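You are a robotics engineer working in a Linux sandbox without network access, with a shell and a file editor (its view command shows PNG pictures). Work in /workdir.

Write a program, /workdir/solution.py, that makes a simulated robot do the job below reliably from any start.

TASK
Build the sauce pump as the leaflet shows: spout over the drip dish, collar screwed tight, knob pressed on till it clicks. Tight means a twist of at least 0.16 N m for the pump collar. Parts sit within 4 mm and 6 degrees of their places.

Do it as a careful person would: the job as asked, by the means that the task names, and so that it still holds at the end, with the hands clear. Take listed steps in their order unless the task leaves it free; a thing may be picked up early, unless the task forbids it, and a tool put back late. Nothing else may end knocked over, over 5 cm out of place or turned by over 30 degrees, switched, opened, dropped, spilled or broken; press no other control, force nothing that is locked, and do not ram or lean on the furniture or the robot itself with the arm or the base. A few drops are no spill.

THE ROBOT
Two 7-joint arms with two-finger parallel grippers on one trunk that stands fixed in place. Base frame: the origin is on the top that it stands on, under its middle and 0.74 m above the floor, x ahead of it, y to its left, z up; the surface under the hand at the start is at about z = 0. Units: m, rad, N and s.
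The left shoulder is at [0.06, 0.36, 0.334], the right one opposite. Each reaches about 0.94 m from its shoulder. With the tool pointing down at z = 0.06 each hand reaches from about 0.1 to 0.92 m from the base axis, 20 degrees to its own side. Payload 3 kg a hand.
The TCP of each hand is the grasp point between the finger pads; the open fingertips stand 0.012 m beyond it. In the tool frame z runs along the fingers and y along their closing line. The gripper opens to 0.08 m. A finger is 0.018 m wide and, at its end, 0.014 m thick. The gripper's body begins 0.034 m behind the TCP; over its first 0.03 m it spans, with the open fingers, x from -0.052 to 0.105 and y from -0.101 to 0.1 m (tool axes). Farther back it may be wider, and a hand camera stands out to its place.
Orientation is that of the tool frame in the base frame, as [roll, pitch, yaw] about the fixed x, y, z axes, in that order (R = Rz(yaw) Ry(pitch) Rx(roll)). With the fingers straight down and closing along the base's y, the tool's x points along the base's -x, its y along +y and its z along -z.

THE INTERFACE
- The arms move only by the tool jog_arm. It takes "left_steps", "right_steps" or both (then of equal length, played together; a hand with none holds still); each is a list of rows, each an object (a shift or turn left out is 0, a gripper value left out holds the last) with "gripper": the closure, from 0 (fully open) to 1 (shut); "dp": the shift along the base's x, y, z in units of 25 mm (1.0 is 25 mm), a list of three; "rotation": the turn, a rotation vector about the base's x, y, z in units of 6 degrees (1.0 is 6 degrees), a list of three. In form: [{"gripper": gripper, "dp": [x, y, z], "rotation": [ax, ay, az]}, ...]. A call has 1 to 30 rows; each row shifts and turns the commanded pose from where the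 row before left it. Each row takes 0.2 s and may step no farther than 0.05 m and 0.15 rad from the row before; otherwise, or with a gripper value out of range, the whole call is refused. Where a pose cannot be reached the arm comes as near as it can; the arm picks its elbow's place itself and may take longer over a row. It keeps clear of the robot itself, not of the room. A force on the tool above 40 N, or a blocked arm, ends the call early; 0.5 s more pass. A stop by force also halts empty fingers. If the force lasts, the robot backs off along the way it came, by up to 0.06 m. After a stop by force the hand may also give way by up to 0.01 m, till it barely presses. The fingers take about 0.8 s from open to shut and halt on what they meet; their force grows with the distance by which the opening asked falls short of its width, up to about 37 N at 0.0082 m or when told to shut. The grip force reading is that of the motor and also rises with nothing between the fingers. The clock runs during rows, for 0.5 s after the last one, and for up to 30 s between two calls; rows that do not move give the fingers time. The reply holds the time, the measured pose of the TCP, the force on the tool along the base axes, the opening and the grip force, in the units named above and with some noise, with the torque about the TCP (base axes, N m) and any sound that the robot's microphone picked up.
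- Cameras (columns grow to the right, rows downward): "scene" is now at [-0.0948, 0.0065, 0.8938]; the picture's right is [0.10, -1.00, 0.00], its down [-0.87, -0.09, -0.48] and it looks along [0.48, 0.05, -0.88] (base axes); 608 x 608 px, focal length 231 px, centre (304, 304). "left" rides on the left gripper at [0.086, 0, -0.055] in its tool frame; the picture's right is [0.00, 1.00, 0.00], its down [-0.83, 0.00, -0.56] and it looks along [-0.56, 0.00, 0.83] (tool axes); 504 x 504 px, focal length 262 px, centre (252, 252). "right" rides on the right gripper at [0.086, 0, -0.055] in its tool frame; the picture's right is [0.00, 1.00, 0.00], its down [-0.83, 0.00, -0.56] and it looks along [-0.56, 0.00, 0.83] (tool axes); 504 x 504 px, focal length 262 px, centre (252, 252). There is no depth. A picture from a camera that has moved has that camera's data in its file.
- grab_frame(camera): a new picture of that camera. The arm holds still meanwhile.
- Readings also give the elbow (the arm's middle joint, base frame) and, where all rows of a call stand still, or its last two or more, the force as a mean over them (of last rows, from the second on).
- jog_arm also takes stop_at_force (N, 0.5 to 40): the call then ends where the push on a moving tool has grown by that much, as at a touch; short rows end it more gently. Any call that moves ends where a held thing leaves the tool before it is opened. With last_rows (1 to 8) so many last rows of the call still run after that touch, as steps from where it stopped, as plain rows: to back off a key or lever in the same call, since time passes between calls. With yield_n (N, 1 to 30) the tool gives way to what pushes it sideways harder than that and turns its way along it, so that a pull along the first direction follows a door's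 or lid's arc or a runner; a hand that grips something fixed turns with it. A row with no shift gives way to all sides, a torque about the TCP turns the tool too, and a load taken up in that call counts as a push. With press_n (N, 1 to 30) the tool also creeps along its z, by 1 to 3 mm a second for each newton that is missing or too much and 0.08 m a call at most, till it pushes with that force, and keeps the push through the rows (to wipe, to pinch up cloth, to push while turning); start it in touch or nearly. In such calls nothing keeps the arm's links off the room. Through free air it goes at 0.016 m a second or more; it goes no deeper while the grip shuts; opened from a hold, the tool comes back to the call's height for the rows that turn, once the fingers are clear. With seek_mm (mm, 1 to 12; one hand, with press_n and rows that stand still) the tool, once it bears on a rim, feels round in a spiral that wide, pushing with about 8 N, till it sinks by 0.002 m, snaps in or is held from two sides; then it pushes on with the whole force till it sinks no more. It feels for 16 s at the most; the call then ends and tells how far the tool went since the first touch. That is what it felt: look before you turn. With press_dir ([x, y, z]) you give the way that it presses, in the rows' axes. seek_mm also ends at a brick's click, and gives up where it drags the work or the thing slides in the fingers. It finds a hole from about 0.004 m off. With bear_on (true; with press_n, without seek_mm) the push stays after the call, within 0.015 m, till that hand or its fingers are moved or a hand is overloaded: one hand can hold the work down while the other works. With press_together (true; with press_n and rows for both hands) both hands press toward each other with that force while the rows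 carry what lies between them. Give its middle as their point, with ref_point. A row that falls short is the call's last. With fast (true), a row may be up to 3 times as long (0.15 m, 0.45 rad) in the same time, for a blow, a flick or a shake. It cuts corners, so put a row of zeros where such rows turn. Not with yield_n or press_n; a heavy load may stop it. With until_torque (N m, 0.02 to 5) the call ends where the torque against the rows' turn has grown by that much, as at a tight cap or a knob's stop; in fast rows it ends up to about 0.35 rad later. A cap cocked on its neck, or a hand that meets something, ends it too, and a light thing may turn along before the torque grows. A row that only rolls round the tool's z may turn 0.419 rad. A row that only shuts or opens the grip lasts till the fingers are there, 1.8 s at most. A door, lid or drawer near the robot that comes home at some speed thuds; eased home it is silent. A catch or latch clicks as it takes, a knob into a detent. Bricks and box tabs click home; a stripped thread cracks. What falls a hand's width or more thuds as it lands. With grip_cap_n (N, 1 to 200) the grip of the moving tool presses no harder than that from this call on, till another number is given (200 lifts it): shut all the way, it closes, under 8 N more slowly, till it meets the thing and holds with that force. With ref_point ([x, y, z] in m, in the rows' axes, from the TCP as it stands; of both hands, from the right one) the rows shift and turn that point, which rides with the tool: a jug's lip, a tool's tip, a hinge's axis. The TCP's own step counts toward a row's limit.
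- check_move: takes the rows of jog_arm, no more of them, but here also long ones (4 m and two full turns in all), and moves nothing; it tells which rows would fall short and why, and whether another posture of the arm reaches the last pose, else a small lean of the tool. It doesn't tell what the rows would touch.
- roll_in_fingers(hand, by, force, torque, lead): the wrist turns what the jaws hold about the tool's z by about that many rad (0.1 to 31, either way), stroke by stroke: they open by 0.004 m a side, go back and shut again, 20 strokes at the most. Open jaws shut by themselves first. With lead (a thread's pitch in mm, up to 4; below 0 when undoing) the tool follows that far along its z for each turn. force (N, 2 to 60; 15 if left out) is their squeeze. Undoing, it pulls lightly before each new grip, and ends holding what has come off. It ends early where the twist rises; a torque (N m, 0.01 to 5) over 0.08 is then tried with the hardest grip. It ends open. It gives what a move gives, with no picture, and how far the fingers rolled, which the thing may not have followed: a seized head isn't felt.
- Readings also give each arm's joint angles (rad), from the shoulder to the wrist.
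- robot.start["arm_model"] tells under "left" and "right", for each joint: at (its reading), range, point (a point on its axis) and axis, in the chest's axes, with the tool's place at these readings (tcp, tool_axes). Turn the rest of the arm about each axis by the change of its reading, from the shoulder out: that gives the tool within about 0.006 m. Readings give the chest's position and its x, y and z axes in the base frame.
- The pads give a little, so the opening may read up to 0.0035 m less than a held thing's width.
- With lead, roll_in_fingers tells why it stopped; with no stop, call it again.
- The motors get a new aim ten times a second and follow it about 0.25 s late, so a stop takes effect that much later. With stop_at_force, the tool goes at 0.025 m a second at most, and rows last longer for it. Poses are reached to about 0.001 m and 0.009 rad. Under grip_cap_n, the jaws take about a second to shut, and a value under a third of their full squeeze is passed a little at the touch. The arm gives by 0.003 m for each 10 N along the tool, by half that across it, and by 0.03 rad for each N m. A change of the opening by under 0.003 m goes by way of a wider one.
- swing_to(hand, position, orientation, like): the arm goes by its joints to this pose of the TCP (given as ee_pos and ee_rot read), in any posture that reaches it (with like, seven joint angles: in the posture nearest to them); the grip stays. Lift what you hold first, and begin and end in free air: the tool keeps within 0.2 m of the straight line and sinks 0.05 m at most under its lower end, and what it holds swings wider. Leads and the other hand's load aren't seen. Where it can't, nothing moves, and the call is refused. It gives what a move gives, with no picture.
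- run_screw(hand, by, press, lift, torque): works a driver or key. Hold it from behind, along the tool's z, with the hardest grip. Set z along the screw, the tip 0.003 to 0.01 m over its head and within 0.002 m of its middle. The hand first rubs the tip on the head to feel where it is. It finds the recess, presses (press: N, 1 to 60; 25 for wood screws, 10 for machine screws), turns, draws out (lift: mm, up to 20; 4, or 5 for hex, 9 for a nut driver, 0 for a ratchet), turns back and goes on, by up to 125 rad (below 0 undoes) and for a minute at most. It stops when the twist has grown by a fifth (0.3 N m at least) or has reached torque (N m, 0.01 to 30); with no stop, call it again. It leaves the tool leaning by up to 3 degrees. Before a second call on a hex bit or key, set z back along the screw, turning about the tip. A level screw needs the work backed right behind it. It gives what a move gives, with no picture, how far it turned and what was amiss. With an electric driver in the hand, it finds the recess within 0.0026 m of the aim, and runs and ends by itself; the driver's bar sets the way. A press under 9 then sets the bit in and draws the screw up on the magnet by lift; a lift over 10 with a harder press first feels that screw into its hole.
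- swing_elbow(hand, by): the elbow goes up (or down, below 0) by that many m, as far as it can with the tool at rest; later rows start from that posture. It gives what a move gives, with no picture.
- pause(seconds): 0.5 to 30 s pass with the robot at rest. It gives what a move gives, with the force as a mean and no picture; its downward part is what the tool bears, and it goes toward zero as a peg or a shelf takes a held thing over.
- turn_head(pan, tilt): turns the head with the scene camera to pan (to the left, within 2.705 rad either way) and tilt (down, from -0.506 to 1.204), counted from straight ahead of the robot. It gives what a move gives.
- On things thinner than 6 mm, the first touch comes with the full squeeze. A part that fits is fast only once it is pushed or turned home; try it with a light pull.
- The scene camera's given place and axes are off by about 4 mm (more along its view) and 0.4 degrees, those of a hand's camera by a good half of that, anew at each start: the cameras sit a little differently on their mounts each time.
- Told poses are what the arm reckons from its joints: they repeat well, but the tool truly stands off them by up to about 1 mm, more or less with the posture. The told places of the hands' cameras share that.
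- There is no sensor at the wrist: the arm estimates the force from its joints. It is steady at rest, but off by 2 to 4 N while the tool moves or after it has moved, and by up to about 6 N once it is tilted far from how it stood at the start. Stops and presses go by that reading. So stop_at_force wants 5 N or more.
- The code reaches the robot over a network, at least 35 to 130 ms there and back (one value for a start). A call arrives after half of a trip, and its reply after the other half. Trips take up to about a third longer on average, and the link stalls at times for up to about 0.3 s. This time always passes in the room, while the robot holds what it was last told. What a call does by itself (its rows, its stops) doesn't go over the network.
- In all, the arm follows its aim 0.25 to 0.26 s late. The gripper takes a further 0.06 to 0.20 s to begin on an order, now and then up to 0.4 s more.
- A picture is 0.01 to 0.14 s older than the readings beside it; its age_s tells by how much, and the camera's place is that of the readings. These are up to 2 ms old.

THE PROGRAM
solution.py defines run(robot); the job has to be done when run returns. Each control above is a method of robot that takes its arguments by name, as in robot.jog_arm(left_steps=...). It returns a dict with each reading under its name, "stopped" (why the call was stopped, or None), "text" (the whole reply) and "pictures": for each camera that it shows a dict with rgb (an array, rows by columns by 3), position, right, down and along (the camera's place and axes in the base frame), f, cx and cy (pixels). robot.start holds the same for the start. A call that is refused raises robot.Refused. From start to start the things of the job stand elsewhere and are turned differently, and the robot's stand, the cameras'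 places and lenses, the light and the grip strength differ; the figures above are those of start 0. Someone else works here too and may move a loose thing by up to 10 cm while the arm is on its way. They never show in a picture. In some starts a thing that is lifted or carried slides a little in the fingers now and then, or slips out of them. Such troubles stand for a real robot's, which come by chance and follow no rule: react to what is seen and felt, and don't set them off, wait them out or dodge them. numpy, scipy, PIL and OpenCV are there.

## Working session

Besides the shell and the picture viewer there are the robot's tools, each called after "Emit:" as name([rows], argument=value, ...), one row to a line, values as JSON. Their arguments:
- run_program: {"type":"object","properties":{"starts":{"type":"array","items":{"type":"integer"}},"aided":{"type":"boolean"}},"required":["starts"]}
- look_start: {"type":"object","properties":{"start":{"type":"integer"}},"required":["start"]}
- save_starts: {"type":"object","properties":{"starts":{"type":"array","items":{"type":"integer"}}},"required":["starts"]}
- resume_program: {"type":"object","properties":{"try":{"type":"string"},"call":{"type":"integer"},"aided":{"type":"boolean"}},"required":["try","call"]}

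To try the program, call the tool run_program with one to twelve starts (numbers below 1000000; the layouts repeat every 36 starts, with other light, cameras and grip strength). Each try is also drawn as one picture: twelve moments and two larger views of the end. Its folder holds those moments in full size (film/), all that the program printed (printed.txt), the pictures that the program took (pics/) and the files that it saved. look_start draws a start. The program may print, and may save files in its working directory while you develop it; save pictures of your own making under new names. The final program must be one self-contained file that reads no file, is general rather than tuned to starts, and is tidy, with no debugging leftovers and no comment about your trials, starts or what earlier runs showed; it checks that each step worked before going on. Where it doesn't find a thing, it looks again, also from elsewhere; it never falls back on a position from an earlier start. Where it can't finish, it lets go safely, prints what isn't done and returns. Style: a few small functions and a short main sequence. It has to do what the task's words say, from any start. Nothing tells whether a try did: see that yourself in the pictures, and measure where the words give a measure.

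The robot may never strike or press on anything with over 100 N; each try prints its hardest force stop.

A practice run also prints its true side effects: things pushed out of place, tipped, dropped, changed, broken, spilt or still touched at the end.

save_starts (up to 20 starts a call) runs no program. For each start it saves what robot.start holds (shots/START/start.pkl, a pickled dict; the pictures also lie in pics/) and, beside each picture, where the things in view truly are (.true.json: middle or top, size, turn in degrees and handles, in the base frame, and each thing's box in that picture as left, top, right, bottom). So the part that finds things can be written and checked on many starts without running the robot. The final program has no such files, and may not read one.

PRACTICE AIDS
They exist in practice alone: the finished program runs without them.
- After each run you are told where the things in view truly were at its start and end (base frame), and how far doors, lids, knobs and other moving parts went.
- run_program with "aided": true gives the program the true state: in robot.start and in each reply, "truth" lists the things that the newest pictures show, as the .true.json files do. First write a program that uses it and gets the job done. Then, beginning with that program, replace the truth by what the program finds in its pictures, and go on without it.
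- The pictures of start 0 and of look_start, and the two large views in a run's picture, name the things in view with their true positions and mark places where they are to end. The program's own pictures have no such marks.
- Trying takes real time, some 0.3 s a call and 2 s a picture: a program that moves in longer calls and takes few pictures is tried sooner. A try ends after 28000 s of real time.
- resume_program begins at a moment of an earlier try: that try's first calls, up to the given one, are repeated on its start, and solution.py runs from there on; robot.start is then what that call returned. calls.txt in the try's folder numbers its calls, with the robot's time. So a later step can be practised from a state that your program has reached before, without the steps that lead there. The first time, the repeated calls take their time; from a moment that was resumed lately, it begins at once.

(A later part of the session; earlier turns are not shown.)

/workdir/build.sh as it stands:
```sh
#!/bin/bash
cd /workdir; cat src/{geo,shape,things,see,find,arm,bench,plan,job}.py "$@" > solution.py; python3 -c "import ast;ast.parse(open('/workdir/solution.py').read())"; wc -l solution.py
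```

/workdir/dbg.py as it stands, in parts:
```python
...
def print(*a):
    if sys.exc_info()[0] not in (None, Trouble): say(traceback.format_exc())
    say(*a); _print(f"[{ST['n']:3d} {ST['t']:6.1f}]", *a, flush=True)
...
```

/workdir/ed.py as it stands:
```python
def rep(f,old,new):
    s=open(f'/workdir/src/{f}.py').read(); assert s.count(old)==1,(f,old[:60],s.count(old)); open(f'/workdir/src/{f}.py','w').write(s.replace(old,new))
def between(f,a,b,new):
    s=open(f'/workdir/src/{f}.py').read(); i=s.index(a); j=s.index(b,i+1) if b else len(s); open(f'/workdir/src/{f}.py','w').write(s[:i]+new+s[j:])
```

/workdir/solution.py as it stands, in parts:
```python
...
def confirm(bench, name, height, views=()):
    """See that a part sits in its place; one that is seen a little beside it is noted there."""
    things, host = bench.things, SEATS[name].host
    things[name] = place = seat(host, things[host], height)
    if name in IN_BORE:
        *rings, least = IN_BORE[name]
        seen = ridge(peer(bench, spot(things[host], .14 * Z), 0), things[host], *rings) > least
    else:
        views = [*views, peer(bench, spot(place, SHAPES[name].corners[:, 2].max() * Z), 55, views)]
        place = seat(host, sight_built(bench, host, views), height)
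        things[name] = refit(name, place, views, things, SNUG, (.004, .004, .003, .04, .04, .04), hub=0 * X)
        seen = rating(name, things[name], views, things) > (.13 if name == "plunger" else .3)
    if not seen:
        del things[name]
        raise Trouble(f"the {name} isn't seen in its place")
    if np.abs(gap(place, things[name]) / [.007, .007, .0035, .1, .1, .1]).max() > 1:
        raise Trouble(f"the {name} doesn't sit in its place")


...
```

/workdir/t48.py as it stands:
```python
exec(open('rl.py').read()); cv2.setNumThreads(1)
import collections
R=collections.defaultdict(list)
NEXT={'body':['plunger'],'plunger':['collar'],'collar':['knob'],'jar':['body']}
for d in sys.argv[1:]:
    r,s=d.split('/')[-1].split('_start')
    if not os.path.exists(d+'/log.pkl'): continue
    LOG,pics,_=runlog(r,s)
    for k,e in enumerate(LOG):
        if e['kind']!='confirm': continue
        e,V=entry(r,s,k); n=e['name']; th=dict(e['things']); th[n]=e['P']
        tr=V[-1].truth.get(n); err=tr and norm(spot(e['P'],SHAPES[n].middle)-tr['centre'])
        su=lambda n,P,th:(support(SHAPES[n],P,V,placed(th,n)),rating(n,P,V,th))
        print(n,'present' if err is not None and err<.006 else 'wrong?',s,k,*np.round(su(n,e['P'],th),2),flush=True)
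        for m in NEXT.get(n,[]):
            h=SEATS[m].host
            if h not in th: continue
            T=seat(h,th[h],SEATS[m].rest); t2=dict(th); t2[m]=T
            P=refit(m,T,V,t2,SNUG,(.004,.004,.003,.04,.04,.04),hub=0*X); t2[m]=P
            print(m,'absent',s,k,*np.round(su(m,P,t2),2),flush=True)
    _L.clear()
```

```bash
cd /workdir && ls runs/*/log.pkl | tail -30; timeout 500 python3 t48.py $(ls runs/*/log.pkl | tail -22 | xargs -n1 dirname) 2>&1 | sort | awk '{k=$1" "$2; a[k]=a[k]" "$5"/"$6} END{for(k in a) print k":"a[k]}' | sort
```

```text
runs/034_start114/log.pkl
runs/034_start119/log.pkl
runs/034_start120/log.pkl
runs/034_start123/log.pkl
runs/034_start125/log.pkl
runs/034_start127/log.pkl
runs/037_start129/log.pkl
runs/037_start131/log.pkl
runs/037_start132/log.pkl
runs/037_start133/log.pkl
runs/037_start134/log.pkl
runs/037_start135/log.pkl
runs/037_start136/log.pkl
runs/037_start140/log.pkl
runs/041_start125/log.pkl
runs/041_start128/log.pkl
runs/041_start137/log.pkl
runs/041_start141/log.pkl
runs/041_start142/log.pkl
runs/041_start176/log.pkl
runs/042_start143/log.pkl
runs/042_start172/log.pkl
runs/044_start143/log.pkl
runs/044_start179/log.pkl
runs/045_start143/log.pkl
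runs/045_start179/log.pkl
runs/048_start1108/log.pkl
runs/048_start1112/log.pkl
runs/048_start143/log.pkl
runs/048_start215/log.pkl
body absent: 0.36/0.13 0.33/0.04 0.4/0.14 0.34/0.02 0.45/0.03 0.36/0.08 0.42/0.18 0.34/0.09 0.48/0.13 0.38/0.13 0.37/0.15 0.32/0.1 0.38/0.02 0.4/0.09 0.33/0.05 0.38/0.03 0.4/0.05 0.41/0.06 0.3/0.12 0.31/0.09 0.32/0.07 0.36/0.09 0.32/0.06
body present: 0.69/0.57 0.7/0.6 0.74/0.62 0.71/0.62 0.78/0.67 0.69/0.55 0.78/0.7 0.74/0.65 0.67/0.57 0.62/0.48 0.72/0.62 0.73/0.65 0.71/0.55 0.68/0.56 0.71/0.63 0.71/0.65 0.71/0.65 0.68/0.56 0.74/0.61 0.73/0.63 0.73/0.61 0.7/0.63
body wrong?: 0.37/0.03
collar absent: 0.29/0.04 0.17/0.02 0.16/0.01 0.1/0.01 0.13/0.01 0.18/0.03 0.18/0.02 0.21/0.02 0.2/0.03 0.17/0.02 0.07/0.01 0.13/0.03 0.17/0.02 0.14/0.03 0.24/0.07 0.22/0.04 0.19/0.02 0.22/0.02 0.2/0.02
collar present: 0.76/0.45 0.74/0.5 0.68/0.47 0.86/0.78 0.8/0.73 0.76/0.66 0.78/0.69 0.79/0.69 0.8/0.71 0.8/0.71 0.65/0.43 0.79/0.68 0.7/0.63 0.77/0.69 0.75/0.41 0.67/0.57 0.69/0.5 0.7/0.57 0.66/0.54 0.81/0.69 0.75/0.66 0.72/0.6 0.79/0.72 0.74/0.67 0.8/0.43 0.77/0.69 0.72/0.48 0.7/0.55 0.73/0.64 0.87/0.78 0.75/0.4
collar wrong?: 0.12/0.01 0.0/0.0 0.11/0.01 0.15/0.01 0.15/0.03 0.15/0.01
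jar present: 0.74/0.58 0.77/0.56 0.78/0.76 0.76/0.74 0.75/0.72 0.78/0.61 0.79/0.74 0.77/0.49 0.74/0.55 0.8/0.54 0.7/0.53 0.73/0.7 0.78/0.75 0.72/0.67 0.77/0.73 0.77/0.73 0.78/0.71 0.65/0.48 0.68/0.51 0.77/0.71 0.81/0.64 0.78/0.7
jar wrong?: 0.63/0.12
knob absent: 0.03/0.0 0.13/0.0 0.01/0.0 0.06/0.0 0.1/0.0 0.04/0.0 0.06/0.0 0.22/0.0 0.02/0.0 0.09/0.0 0.06/0.0 0.05/0.0 0.05/0.0 0.02/0.0 0.04/0.0 0.03/0.0 0.03/0.0 0.06/0.0 0.01/0.0 0.06/0.0 0.17/0.0 0.01/0.0 0.31/0.0 0.09/0.0 0.1/0.0 0.05/0.0 0.05/0.0 0.05/0.0 0.06/0.0 0.05/0.0 0.02/0.0 0.2/0.0 0.04/0.0 0.01/0.0 0.06/0.0 0.02/0.0 0.1/0.0
knob present: 0.75/0.71 0.81/0.77 0.87/0.82 0.74/0.7 0.76/0.72 0.75/0.72 0.81/0.76 0.8/0.76 0.76/0.73 0.83/0.78 0.73/0.7 0.71/0.68 0.72/0.69 0.77/0.74 0.72/0.68
plunger absent: -0.03/-0.0 0.15/0.05 0.09/0.03 0.04/0.01 0.02/0.0 0.07/0.02 0.06/0.01 0.01/0.0 -0.04/-0.0 0.11/0.04 0.04/0.01 0.04/0.01 0.03/0.01 0.0/0.0 0.02/0.0 0.03/0.0 0.03/0.0 0.03/0.0 0.06/0.02 -0.01/-0.0 0.09/0.0 0.06/0.0 -0.03/-0.0
plunger present: 0.48/0.31 0.54/0.33 0.55/0.51 0.51/0.2 0.45/0.39 0.56/0.52 0.54/0.28 0.43/0.31 0.52/0.46 0.45/0.29 0.53/0.21 0.48/0.42 0.53/0.48 0.51/0.46 0.52/0.36 0.51/0.34 0.53/0.33 0.55/0.39 0.42/0.3
```

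```bash
cd /workdir && python3 - <<'E'
exec(open('ed.py').read())
rep('job','''(.13 if name == "plunger" else .3)''','''(.3 if name in ("jar", "body") else .13)''')
E
./build.sh && python3 unused.py; diff good_049.py solution.py; python3 - <<'E'
import random
random.seed(20241224)
used=set()
out=[]
for lay in (35,3,7,11,23,27,30,33,1,2):
    n=random.randrange(3000,27000)*36+lay
    out.append((n,lay))
print(out)
E
```

```text
1613 solution.py
unused def run
unused def __init__
unused def __init__
unused def __init__
unused def __init__
max line 138 defs 148
22a23,27
> def batched(function, rows, size):
>     """A function of many rows, worked out a batch at a time to spare memory."""
>     return np.concatenate([function(rows[i:i + size]) for i in range(0, max(len(rows), 1), size)])
> 
> 
335c340
<         self.tool = self.told @ inv(LENS)
---
>         self.tool, self.last_stencil = self.told @ inv(LENS), {}
338d342
<     @lru_cache(40)
341,344c345,350
<         view = copy(self)
<         view.rgb = np.dstack([blur(np.float32(200) * colour_mask(self.rgb, colour), 1.2)] * 3)
<         view.edges = edge_map(view.rgb + 200)
<         return view
---
>         if colour not in self.last_stencil:
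>             self.last_stencil = {}
>             view, grey = copy(self), blur(np.float32(200) * colour_mask(self.rgb, colour), 1.2)[..., None]
>             view.rgb, view.edges = np.uint8(grey + .5), edge_map(grey.repeat(3, 2) + 200)
>             self.last_stencil = {colour: view}
>         return self.last_stencil[colour]
485c491
<     return np.dstack([np.mean([f / (norm(f, axis=2, keepdims=True) + .0012 / step) for f in fields], 0), mask])
---
>     return np.dstack([np.mean([f / (norm(f, axis=2, keepdims=True) + .0012 / step) for f in fields], 0), mask]).astype(np.float32)
501c507
<     """Poses all over the table, in the ways it rests, at which most views show the thing's colour."""
---
>     """Batches of poses all over the table, in the ways it rests, at which most views show the thing's colour."""
506c512
<     poses, apart = [], [cv2.distanceTransform(np.uint8(s.rgb[..., 0] < 100), cv2.DIST_L2, 3) for s in stencils]
---
>     apart = [cv2.distanceTransform(np.uint8(s.rgb[..., 0] < 100), cv2.DIST_L2, 3) for s in stencils]
513,514c519,520
<         poses.append((shift(places[votes > 0])[:, None] @ spin(Z, turns) @ attitude).reshape(-1, 4, 4))
<     return np.concatenate(poses)
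---
>         for batch in np.array_split(places[votes > 0], 1 + (votes > 0).sum() * len(turns) // 10000):
>             yield (shift(batch)[:, None] @ (spin(Z, turns) @ attitude)).reshape(-1, 4, 4)
531,532c537,542
<     poses = resting_poses(name, stencils, masks, things, step)
<     poses = varied(shape, poses, rough_scores(shape, poses, views, fields), 3 * step, 20 if free else 12)
---
>     poses, score = np.zeros((0, 4, 4)), np.zeros(0)
>     for batch in resting_poses(name, stencils, masks, things, step):
>         score = np.append(score, rough_scores(shape, batch, views, fields))
>         best = np.argsort(-score)[:5000]
>         poses, score = np.concatenate([poses, batch])[best], score[best]
>     poses = varied(shape, poses, score, 3 * step, 20 if free else 12)
627c637
<     steps = steps[np.argsort(-merit(steps))[:50]]
---
>     steps = steps[np.argsort(-batched(merit, steps, 500))[:50]]
630c640
<         score = merit(tried.reshape(-1, 7)).reshape(40, -1)
---
>         score = batched(merit, tried.reshape(-1, 7), 500).reshape(40, -1)
858c868,869
<         room = arm_room(arm, track[ok], gripper(60), load, other, other_q, self.obstacles(load and load.name)).min(1)
---
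>         obstacles = self.obstacles(load and load.name)
>         room = batched(lambda q: arm_room(arm, q, gripper(60), load, other, other_q, obstacles).min(1), track[ok], 100)
1130c1141
<     free = tool_room(hand, None, tools, [*others, (shape, T)]) > .002
---
>     free = batched(lambda batch: tool_room(hand, None, batch, [*others, (shape, T)]), tools, 4000) > .002
1490c1501
<         seen = rating(name, things[name], views, things) > (.13 if name == "plunger" else .3)
---
>         seen = rating(name, things[name], views, things) > (.3 if name in ("jar", "body") else .13)
[(847619, 35), (754707, 3), (364579, 7), (952211, 11), (818339, 23), (559035, 27), (496650, 30), (396789, 33), (255493, 1), (645302, 2)]
```

```bash
cd /workdir && cp solution.py cand_051.py && (nohup sh -c 'while true; do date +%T | tr "\n" " "; free -m | awk "/Mem/{print \$3, \$7}"; sleep 10; done' > memlog.txt 2>&1 & echo $! > memlog.pid)
```

```text
(no output)
```

Emit:
run_program(starts=[151389,463469,357460,849056,635137,22520,105602,177960,482131,686757,847619,754707])

```text
start 151389: the program ran to its end; ended at 574 s after 328 calls; force stops 0; side effects: none; picture: runs/051_start151389/film.png
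truly, at the start (base frame, m): pump stand middle [0.322, -0.04, 0.05], turned -90.0 degrees; sauce jar middle [0.301, 0.322, 0.062], turned 92.0 degrees; pump body middle [0.264, 0.142, 0.034], turned 110.0 degrees; pump spring middle [0.218, -0.261, 0.038], turned 35.0 degrees; pump plunger middle [0.334, -0.367, 0.06], turned 101.0 degrees; pump collar middle [0.424, -0.275, 0.017], turned -171.0 degrees; pump knob middle [0.393, -0.451, 0.015], turned -79.0 degrees; pump leaflet middle [0.589, -0.107, 0.133], turned -89.0 degrees; press base middle [0.432, -0.59, 0.051], turned -90.0 degrees; pump parts board middle [0.332, -0.27, 0.014], turned -90.0 degrees; pump jar board middle [0.329, 0.19, 0.024], turned -91.0 degrees
truly, at the end (base frame, m): pump stand middle [0.322, -0.04, 0.05], turned -90.0 degrees; sauce jar middle [0.351, -0.04, 0.073], turned 90.0 degrees; pump body middle [0.33, -0.04, 0.097], turned -90.0 degrees; pump plunger middle [0.351, -0.041, 0.162], turned 82.0 degrees; pump collar middle [0.351, -0.04, 0.163], turned 145.0 degrees; pump knob middle [0.351, -0.041, 0.217], turned -161.0 degrees

start 463469: the program ran to its end; ended at 527 s after 315 calls; force stops 0; side effects: none; picture: runs/051_start463469/film.png
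truly, at the start (base frame, m): pump stand middle [0.311, 0.071, 0.05], turned 79.0 degrees; sauce jar middle [0.232, 0.366, 0.066], turned 164.0 degrees; pump body middle [0.261, 0.24, 0.078], turned -90.0 degrees; pump spring middle [0.426, -0.249, 0.038], turned -51.0 degrees; pump plunger middle [0.158, -0.23, 0.052], turned 63.0 degrees; pump collar middle [0.177, -0.145, 0.016], turned -99.0 degrees; pump knob middle [0.346, -0.304, 0.015], turned 18.0 degrees; pump leaflet middle [0.555, 0.075, 0.133], turned -90.0 degrees; pump parts board middle [0.282, -0.17, 0.014], turned -90.0 degrees; pump jar board middle [0.282, 0.29, 0.024], turned -90.0 degrees; press base middle [0.382, -0.49, 0.051], turned -90.0 degrees
truly, at the end (base frame, m): pump stand middle [0.311, 0.071, 0.05], turned 79.0 degrees; sauce jar middle [0.282, 0.077, 0.073], turned 79.0 degrees; pump body middle [0.303, 0.073, 0.097], turned 80.0 degrees; pump plunger middle [0.282, 0.076, 0.162], turned 1.0 degrees; pump collar middle [0.282, 0.077, 0.163], turned -172.0 degrees; pump knob middle [0.282, 0.076, 0.217], turned -73.0 degrees
Mishap: the jar isn't seen in its place.

start 357460: the program ran to its end; ended at 616 s after 355 calls; force stops 0; side effects: none; picture: runs/051_start357460/film.png
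truly, at the start (base frame, m): pump stand middle [0.336, 0.107, 0.05], turned -91.0 degrees; sauce jar middle [0.269, 0.458, 0.064], turned 54.0 degrees; pump body middle [0.283, 0.268, 0.03], turned 115.0 degrees; pump spring middle [0.395, -0.15, 0.046], turned -95.0 degrees; pump plunger middle [0.337, -0.29, 0.052], turned 20.0 degrees; pump collar middle [0.157, -0.097, 0.009], turned 18.0 degrees; pump knob middle [0.351, -0.002, 0.016], turned -31.0 degrees; pump leaflet middle [0.582, 0.04, 0.133], turned -95.0 degrees; pump jar board middle [0.332, 0.34, 0.024], turned -90.0 degrees; pump parts board middle [0.332, -0.12, 0.014], turned -90.0 degrees; press base middle [0.432, -0.44, 0.051], turned -90.0 degrees
truly, at the end (base frame, m): pump stand middle [0.336, 0.107, 0.05], turned -91.0 degrees; sauce jar middle [0.367, 0.106, 0.073], turned 87.0 degrees; pump body middle [0.346, 0.107, 0.097], turned -92.0 degrees; pump plunger middle [0.367, 0.106, 0.162], turned 57.0 degrees; pump collar middle [0.367, 0.106, 0.163], turned 55.0 degrees; pump knob middle [0.367, 0.106, 0.217], turned -21.0 degrees
Mishap: the right hand was stopped in row 4 (right hand): the held thing left the tool; the commanded pose is now the measured one.

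start 849056: the program ran to its end; ended at 647 s after 480 calls; force stops 0; side effects: none; picture: runs/051_start849056/film.png
truly, at the start (base frame, m): pump stand middle [0.257, 0.041, 0.05], turned 86.0 degrees; sauce jar middle [0.413, 0.358, 0.064], turned -75.0 degrees; pump body middle [0.381, 0.204, 0.078], turned 57.0 degrees; valve ball middle [0.464, -0.246, 0.008], turned -5.0 degrees; pump spring middle [0.229, -0.434, 0.012], turned 3.0 degrees; pump plunger middle [0.277, -0.397, 0.01], turned -142.0 degrees; pump collar middle [0.164, -0.238, 0.009], turned 93.0 degrees; pump knob middle [0.391, -0.319, 0.023], turned -109.0 degrees; pump leaflet middle [0.588, 0.052, 0.133], turned -93.0 degrees; pump parts board middle [0.332, -0.22, 0.014], turned -90.0 degrees; press base middle [0.432, -0.54, 0.051], turned -90.0 degrees
truly, at the end (base frame, m): pump stand middle [0.257, 0.041, 0.05], turned 86.0 degrees; sauce jar middle [0.227, 0.043, 0.073], turned -95.0 degrees; pump body middle [0.248, 0.041, 0.097], turned 86.0 degrees; pump plunger middle [0.227, 0.043, 0.162], turned 107.0 degrees; pump collar middle [0.227, 0.043, 0.163], turned 50.0 degrees; pump knob middle [0.227, 0.043, 0.217], turned 11.0 degrees

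start 635137: the program ran to its end; ended at 558 s after 352 calls; force stops 0; side effects: none; picture: runs/051_start635137/film.png
truly, at the start (base frame, m): pump stand middle [0.254, 0.072, 0.05], turned 90.0 degrees; sauce jar middle [0.281, 0.341, 0.066], turned -123.0 degrees; pump body middle [0.311, 0.24, 0.078], turned -90.0 degrees; valve ball middle [0.417, 0.124, 0.008], turned -179.0 degrees; pump spring middle [0.46, -0.152, 0.038], turned -77.0 degrees; pump plunger middle [0.456, -0.222, 0.052], turned 118.0 degrees; pump collar middle [0.343, -0.14, 0.017], turned -173.0 degrees; pump knob middle [0.167, -0.148, 0.015], turned -22.0 degrees; pump leaflet middle [0.595, 0.071, 0.133], turned -90.0 degrees; pump jar board middle [0.332, 0.29, 0.024], turned -90.0 degrees
truly, at the end (base frame, m): pump stand middle [0.254, 0.072, 0.05], turned 90.0 degrees; sauce jar middle [0.223, 0.072, 0.073], turned -91.0 degrees; pump body middle [0.244, 0.072, 0.097], turned 90.0 degrees; pump collar middle [0.223, 0.072, 0.163], turned 173.0 degrees; pump knob middle [0.224, 0.072, 0.217], turned -71.0 degrees
Mishap: the spring isn't where it was.

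start 22520: the program ran to its end; ended at 778 s after 459 calls; force stops 0; side effects: none; picture: runs/051_start22520/film.png
truly, at the start (base frame, m): pump stand middle [0.261, 0.059, 0.05], turned 84.0 degrees; sauce jar middle [0.328, 0.363, 0.066], turned -159.0 degrees; pump body middle [0.261, 0.24, 0.078], turned -90.0 degrees; pump spring middle [0.144, -0.074, 0.012], turned 90.0 degrees; pump plunger middle [0.165, -0.282, 0.052], turned 13.0 degrees; pump collar middle [0.424, -0.192, 0.009], turned -73.0 degrees; pump knob middle [0.309, -0.18, 0.023], turned -147.0 degrees; pump leaflet middle [0.553, 0.154, 0.133], turned -93.0 degrees; pump jar board middle [0.282, 0.29, 0.024], turned -90.0 degrees; pump parts board middle [0.282, -0.17, 0.014], turned -90.0 degrees
truly, at the end (base frame, m): pump stand middle [0.261, 0.059, 0.05], turned 84.0 degrees; sauce jar middle [0.233, 0.062, 0.073], turned -95.0 degrees; pump body middle [0.253, 0.06, 0.097], turned 85.0 degrees; pump plunger middle [0.232, 0.062, 0.162], turned -65.0 degrees; pump collar middle [0.232, 0.062, 0.163], turned -8.0 degrees; pump knob middle [0.232, 0.062, 0.217], turned -167.0 degrees
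Mishap: the right hand was stopped in row 4 (right hand): the held thing left the tool; the commanded pose is now the measured one.
Mishap: the left hand was stopped in row 4 (left hand): the held thing left the tool; the commanded pose is now the measured one.
Mishap: the hand is blocked on its way to the collar.
Mishap: the collar isn't where it was.

start 105602: the program ran to its end; ended at 659 s after 420 calls; force stops 0; side effects: none; picture: runs/051_start105602/film.png
truly, at the start (base frame, m): pump stand middle [0.304, 0.156, 0.05], turned -85.0 degrees; sauce jar middle [0.245, 0.418, 0.066], turned -79.0 degrees; pump body middle [0.262, 0.306, 0.03], turned -22.0 degrees; valve ball middle [0.459, -0.083, 0.008], turned 15.0 degrees; pump spring middle [0.218, -0.193, 0.038], turned 131.0 degrees; pump plunger middle [0.272, -0.251, 0.01], turned -2.0 degrees; pump collar middle [0.413, 0.009, 0.017], turned -132.0 degrees; pump knob middle [0.332, -0.247, 0.015], turned 10.0 degrees; pump leaflet middle [0.604, 0.112, 0.133], turned -87.0 degrees; pump jar board middle [0.332, 0.391, 0.024], turned -90.0 degrees; pump parts board middle [0.332, -0.07, 0.014], turned -90.0 degrees; press base middle [0.432, -0.39, 0.051], turned -90.0 degrees
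truly, at the end (base frame, m): pump stand middle [0.304, 0.156, 0.05], turned -85.0 degrees; sauce jar middle [0.335, 0.159, 0.073], turned -85.0 degrees; pump body middle [0.314, 0.157, 0.097], turned -84.0 degrees; pump collar middle [0.335, 0.159, 0.163], turned -45.0 degrees; pump knob middle [0.336, 0.159, 0.217], turned 34.0 degrees
Mishap: the fingers missed the collar.
Mishap: the collar isn't where it was.

start 177960: the program ran to its end; ended at 591 s after 343 calls; force stops 0; side effects: none; picture: runs/051_start177960/film.png
truly, at the start (base frame, m): pump stand middle [0.249, 0.077, 0.05], turned 88.0 degrees; sauce jar middle [0.203, 0.428, 0.066], turned 167.0 degrees; pump body middle [0.371, 0.228, 0.031], turned 133.0 degrees; pump spring middle [0.317, -0.273, 0.038], turned 77.0 degrees; pump plunger middle [0.425, -0.177, 0.052], turned -29.0 degrees; pump collar middle [0.165, -0.075, 0.014], turned -94.0 degrees; pump knob middle [0.289, -0.13, 0.023], turned -178.0 degrees; pump leaflet middle [0.548, 0.096, 0.133], turned -91.0 degrees; press base middle [0.382, -0.44, 0.051], turned -90.0 degrees; pump jar board middle [0.282, 0.34, 0.024], turned -90.0 degrees
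truly, at the end (base frame, m): pump stand middle [0.249, 0.077, 0.05], turned 88.0 degrees; sauce jar middle [0.218, 0.078, 0.073], turned 89.0 degrees; pump body middle [0.239, 0.078, 0.097], turned 90.0 degrees; pump plunger middle [0.219, 0.077, 0.162], turned -37.0 degrees; pump collar middle [0.218, 0.078, 0.163], turned -57.0 degrees; pump knob middle [0.219, 0.077, 0.217], turned 176.0 degrees

start 482131: the program ran to its end; ended at 542 s after 324 calls; force stops 0; side effects: none; picture: runs/051_start482131/film.png
truly, at the start (base frame, m): pump stand middle [0.318, 0.167, 0.05], turned -100.0 degrees; sauce jar middle [0.368, 0.474, 0.066], turned 171.0 degrees; pump body middle [0.269, 0.446, 0.032], turned -101.0 degrees; pump spring middle [0.366, -0.155, 0.046], turned -43.0 degrees; pump plunger middle [0.31, -0.259, 0.052], turned 11.0 degrees; pump collar middle [0.082, -0.124, 0.009], turned -108.0 degrees; pump knob middle [0.345, 0.032, 0.023], turned 178.0 degrees; pump leaflet middle [0.588, 0.264, 0.133], turned -90.0 degrees; pump jar board middle [0.332, 0.39, 0.024], turned -90.0 degrees; pump parts board middle [0.332, -0.07, 0.014], turned -90.0 degrees
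truly, at the end (base frame, m): pump stand middle [0.318, 0.167, 0.05], turned -100.0 degrees; sauce jar middle [0.347, 0.161, 0.073], turned 80.0 degrees; pump body middle [0.326, 0.165, 0.097], turned -99.0 degrees; pump plunger middle [0.347, 0.162, 0.162], turned -32.0 degrees; pump collar middle [0.347, 0.161, 0.163], turned -40.0 degrees; pump knob middle [0.347, 0.162, 0.217], turned 143.0 degrees

start 686757: the program ran to its end; ended at 584 s after 356 calls; force stops 0; side effects: none; picture: runs/051_start686757/film.png
truly, at the start (base frame, m): pump stand middle [0.362, -0.035, 0.05], turned 85.0 degrees; sauce jar middle [0.349, 0.31, 0.064], turned 51.0 degrees; pump body middle [0.401, 0.125, 0.031], turned -113.0 degrees; pump spring middle [0.413, -0.425, 0.012], turned -180.0 degrees; pump plunger middle [0.404, -0.176, 0.06], turned 78.0 degrees; pump collar middle [0.424, -0.254, 0.017], turned 79.0 degrees; pump knob middle [0.486, -0.322, 0.015], turned 16.0 degrees; pump leaflet middle [0.611, 0.006, 0.133], turned -92.0 degrees; pump parts board middle [0.332, -0.27, 0.014], turned -90.0 degrees; press base middle [0.432, -0.59, 0.051], turned -90.0 degrees
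truly, at the end (base frame, m): pump stand middle [0.362, -0.035, 0.05], turned 85.0 degrees; sauce jar middle [0.333, -0.032, 0.073], turned 84.0 degrees; pump body middle [0.354, -0.034, 0.097], turned 85.0 degrees; pump plunger middle [0.333, -0.032, 0.162], turned 23.0 degrees; pump collar middle [0.333, -0.032, 0.163], turned 52.0 degrees; pump knob middle [0.333, -0.032, 0.217], turned 12.0 degrees
Mishap: the collar can't be set down as it is held.

start 847619: the program ran to its end; ended at 1234 s after 1013 calls; force stops 0; side effects: none; picture: runs/051_start847619/film.png
truly, at the start (base frame, m): pump stand middle [0.243, -0.008, 0.05], turned 86.0 degrees; sauce jar middle [0.272, 0.277, 0.066], turned 38.0 degrees; pump body middle [0.201, 0.119, 0.035], turned 94.0 degrees; pump spring middle [0.233, -0.354, 0.046], turned 113.0 degrees; pump plunger middle [0.207, -0.12, 0.052], turned 122.0 degrees; pump collar middle [0.081, -0.223, 0.009], turned 27.0 degrees; pump knob middle [0.321, -0.432, 0.015], turned -171.0 degrees; pump leaflet middle [0.533, -0.131, 0.133], turned -90.0 degrees; press base middle [0.382, -0.59, 0.051], turned -90.0 degrees
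truly, at the end (base frame, m): pump stand middle [0.243, -0.008, 0.05], turned 86.0 degrees; sauce jar middle [0.214, -0.006, 0.073], turned 85.0 degrees; pump body middle [0.234, -0.008, 0.097], turned 85.0 degrees; pump plunger middle [0.214, -0.006, 0.162], turned 104.0 degrees; pump collar middle [0.213, -0.006, 0.163], turned -64.0 degrees; pump knob middle [0.214, -0.006, 0.217], turned 104.0 degrees
Mishap: no hand can take hold of the ball.
Mishap: the spring isn't where it was.
Mishap: no hand can take hold of the ball.
Mishap: the spring can't be set down as it is held.
Mishap: no hand can take hold of the ball.
Mishap: no hand can take hold of the collar.
Mishap: no hand gets near enough.
Mishap: no hand gets near enough.
Mishap: no hand gets near enough.

start 754707: the program ran to its end; ended at 531 s after 306 calls; force stops 0; side effects: none; picture: runs/051_start754707/film.png
truly, at the start (base frame, m): pump stand middle [0.242, 0.005, 0.05], turned -105.0 degrees; sauce jar middle [0.234, 0.213, 0.066], turned 167.0 degrees; pump body middle [0.429, 0.086, 0.025], turned 171.0 degrees; pump spring middle [0.414, -0.049, 0.038], turned -135.0 degrees; pump plunger middle [0.345, -0.228, 0.06], turned -99.0 degrees; pump collar middle [0.167, -0.167, 0.009], turned 76.0 degrees; pump knob middle [0.421, -0.139, 0.023], turned 25.0 degrees; pump leaflet middle [0.592, 0.01, 0.133], turned -90.0 degrees; pump parts board middle [0.342, -0.226, 0.014], turned -92.0 degrees; press base middle [0.432, -0.54, 0.051], turned -90.0 degrees; pump jar board middle [0.332, 0.24, 0.024], turned -90.0 degrees
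truly, at the end (base frame, m): pump stand middle [0.242, 0.005, 0.05], turned -105.0 degrees; sauce jar middle [0.271, -0.003, 0.073], turned 76.0 degrees; pump body middle [0.251, 0.002, 0.097], turned -104.0 degrees; pump plunger middle [0.271, -0.004, 0.162], turned -160.0 degrees; pump collar middle [0.271, -0.003, 0.163], turned -94.0 degrees; pump knob middle [0.271, -0.004, 0.217], turned -33.0 degrees
```

View /workdir/v/a.png

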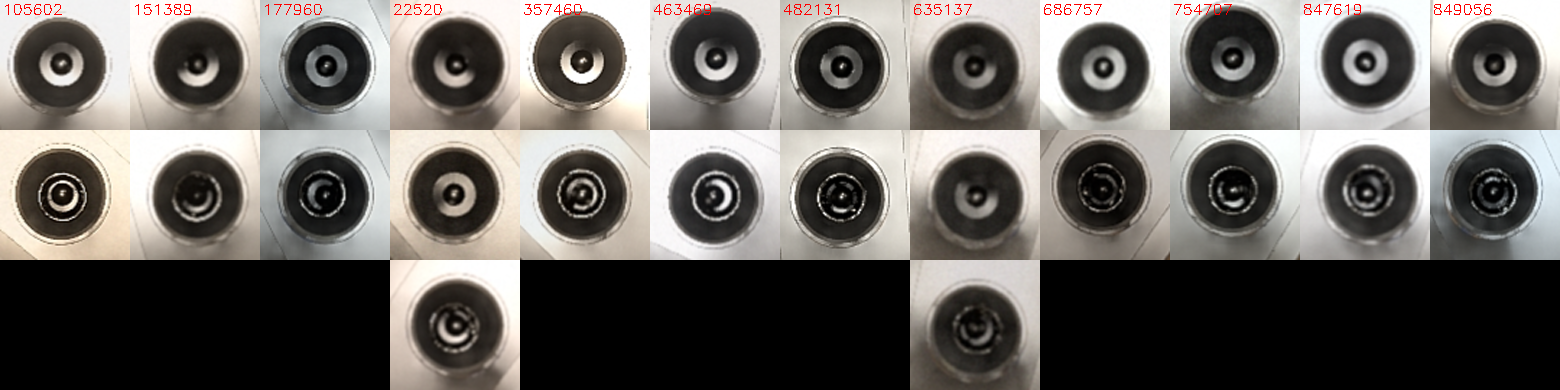

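View /workdir/runs/051_start847619/film.png

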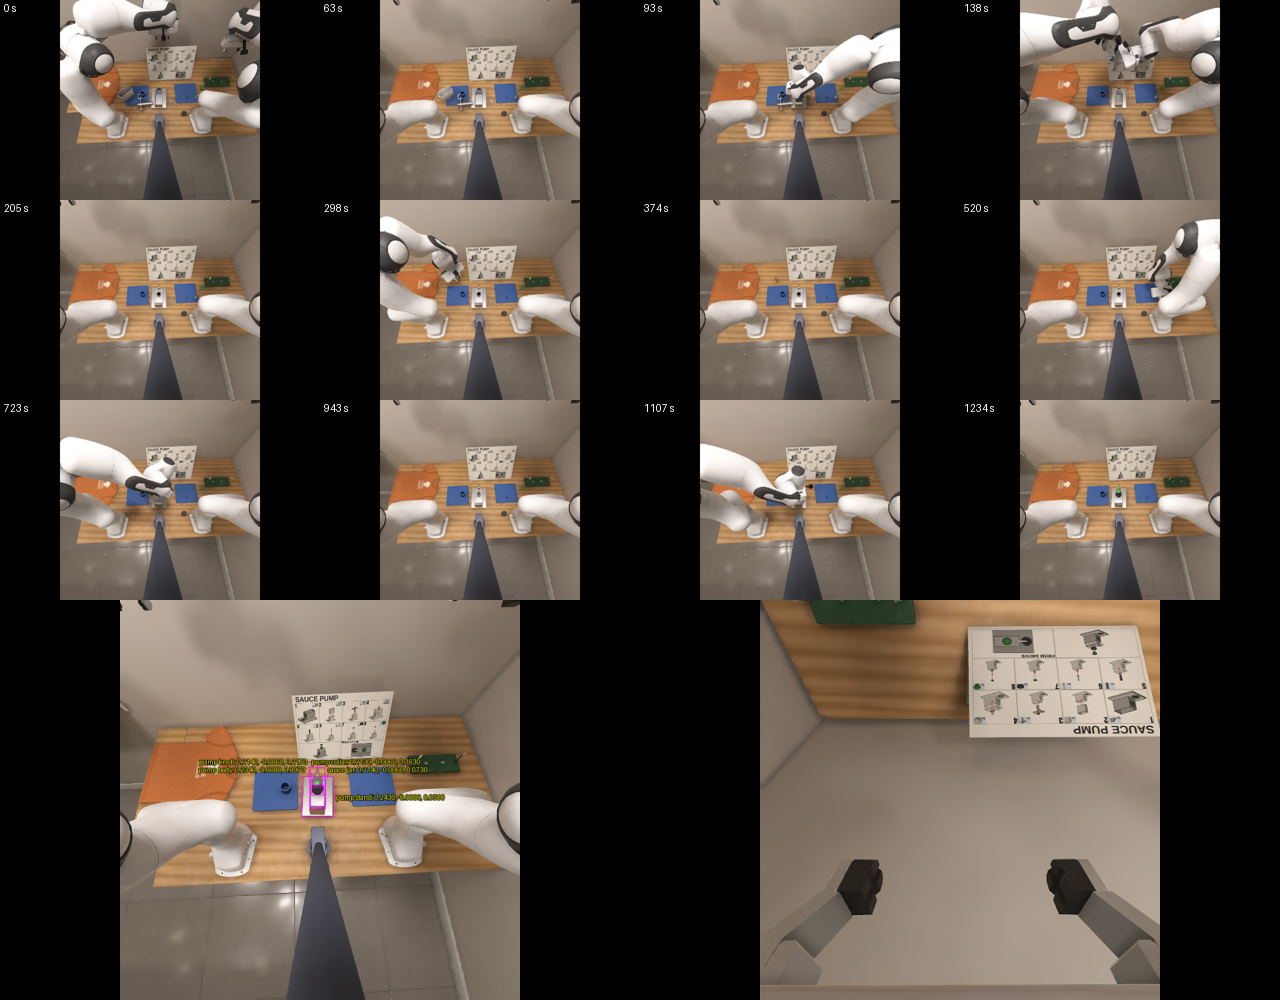

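```bash
cd /workdir && ls runs/051_start151389; grep -n -i "roll_in" runs/051_start151389/calls.txt | cut -c1-400; tail -5 runs/051_start151389/calls.txt | cut -c1-300; for d in runs/051_*; do echo $d $(grep -c roll_in $d/calls.txt) $(grep -i -c "click\|snap" $d/calls.txt) $(grep -c "Not done" $d/printed.txt); done
```

```text
calls.txt
film
film.png
pics
printed.txt
solution.py
267:267 443.0 s roll_in_fingers
268:268 481.7 s roll_in_fingers
269:269 494.6 s roll_in_fingers
323 565.6 s check_move
324 565.7 s check_move
325 569.9 s swing_to
326 569.9 s grab_frame
327 573.8 s swing_to
runs/051_start105602 2 0 0
runs/051_start151389 3 0 0
runs/051_start177960 3 0 0
runs/051_start22520 3 0 0
runs/051_start357460 3 0 0
runs/051_start463469 2 0 0
runs/051_start482131 3 0 0
runs/051_start635137 3 0 0
runs/051_start686757 3 0 0
runs/051_start754707 3 0 0
runs/051_start847619 3 0 0
runs/051_start849056 3 0 0
```

```bash
cd /workdir && cat runs/051_start847619/printed.txt; awk 'NR>820' runs/051_start847619/calls.txt | cut -c1-170 | grep -v check_move | head -130
```

```text
Mishap: no hand can take hold of the ball.
Mishap: the spring isn't where it was.
Mishap: no hand can take hold of the ball.
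Mishap: the spring can't be set down as it is held.
Mishap: no hand can take hold of the ball.
Mishap: no hand can take hold of the collar.
Mishap: no hand gets near enough.
Mishap: no hand gets near enough.
Mishap: no hand gets near enough.
821 879.6 s grab_frame
822 882.0 s swing_to
841 917.0 s swing_to
842 917.0 s grab_frame
843 919.4 s swing_to
844 919.5 s grab_frame
845 923.2 s swing_to
846 923.3 s grab_frame
847 924.8 s swing_to
848 925.9 s swing_to
849 926.0 s grab_frame
850 928.0 s swing_to
851 929.1 s swing_to
852 929.2 s grab_frame
853 931.5 s swing_to
854 933.7 s swing_to
855 933.8 s grab_frame
856 935.3 s swing_to
857 936.6 s swing_to
858 936.7 s grab_frame
859 939.1 s swing_to
860 939.1 s grab_frame
861 940.8 s swing_to
862 940.9 s grab_frame
863 942.7 s swing_to
888 963.5 s jog_arm
889 967.1 s swing_to
890 968.0 s swing_to
891 969.3 s swing_to
892 969.3 s grab_frame
893 970.6 s jog_arm
894 973.3 s jog_arm
895 975.0 s jog_arm
896 975.1 s grab_frame
897 978.1 s jog_arm
898 978.2 s grab_frame
901 980.0 s swing_to
902 982.4 s swing_to
903 983.6 s swing_to
904 983.6 s grab_frame
905 986.0 s jog_arm
906 991.1 s jog_arm
907 991.2 s grab_frame
908 992.1 s jog_arm
909 996.9 s jog_arm
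910 996.9 s grab_frame
911 997.9 s jog_arm
912 1000.0 s jog_arm
913 1000.0 s grab_frame
914 1001.0 s jog_arm
915 1002.2 s jog_arm
916 1002.2 s grab_frame
917 1003.2 s jog_arm
918 1004.7 s jog_arm
919 1004.8 s grab_frame
920 1005.7 s jog_arm
921 1007.2 s jog_arm
922 1007.3 s grab_frame
923 1008.2 s jog_arm
924 1009.7 s jog_arm
925 1009.7 s grab_frame
926 1010.7 s jog_arm
927 1012.4 s jog_arm
928 1013.4 s jog_arm
929 1016.7 s jog_arm
930 1016.8 s grab_frame
933 1021.5 s swing_to
934 1026.5 s swing_to
935 1026.6 s grab_frame
938 1032.1 s swing_to
939 1034.0 s swing_to
940 1035.3 s jog_arm
941 1035.4 s grab_frame
942 1036.4 s jog_arm
943 1037.5 s jog_arm
944 1037.6 s grab_frame
945 1038.6 s jog_arm
946 1040.4 s jog_arm
947 1042.7 s jog_arm
948 1043.4 s jog_arm
949 1106.7 s roll_in_fingers
950 1134.8 s roll_in_fingers
951 1148.6 s roll_in_fingers
952 1149.5 s jog_arm
953 1152.9 s jog_arm
954 1153.0 s grab_frame
957 1157.2 s swing_to
958 1162.2 s swing_to
959 1162.3 s grab_frame
964 1168.7 s swing_to
967 1169.9 s jog_arm
968 1172.4 s swing_to
969 1175.7 s swing_to
970 1175.8 s grab_frame
971 1177.1 s jog_arm
972 1179.9 s jog_arm
973 1181.0 s jog_arm
974 1181.1 s grab_frame
975 1184.2 s jog_arm
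976 1184.2 s grab_frame
979 1187.6 s swing_to
980 1189.8 s swing_to
981 1189.8 s grab_frame
982 1192.4 s jog_arm
983 1195.6 s jog_arm
984 1195.6 s grab_frame
985 1196.6 s jog_arm
986 1198.6 s jog_arm
987 1198.6 s grab_frame
988 1199.6 s jog_arm
989 1201.0 s jog_arm
990 1201.0 s grab_frame
991 1202.0 s jog_arm
992 1203.6 s jog_arm
993 1203.6 s grab_frame
994 1204.6 s jog_arm
995 1206.4 s jog_arm
996 1206.5 s grab_frame
997 1207.4 s jog_arm
998 1208.7 s jog_arm
999 1208.8 s grab_frame
1000 1209.7 s jog_arm
1001 1212.5 s jog_arm
1002 1214.0 s jog_arm
1003 1215.9 s jog_arm
1004 1219.4 s jog_arm
1005 1219.5 s grab_frame
1008 1223.7 s swing_to
1009 1228.8 s swing_to
1010 1228.8 s grab_frame
```

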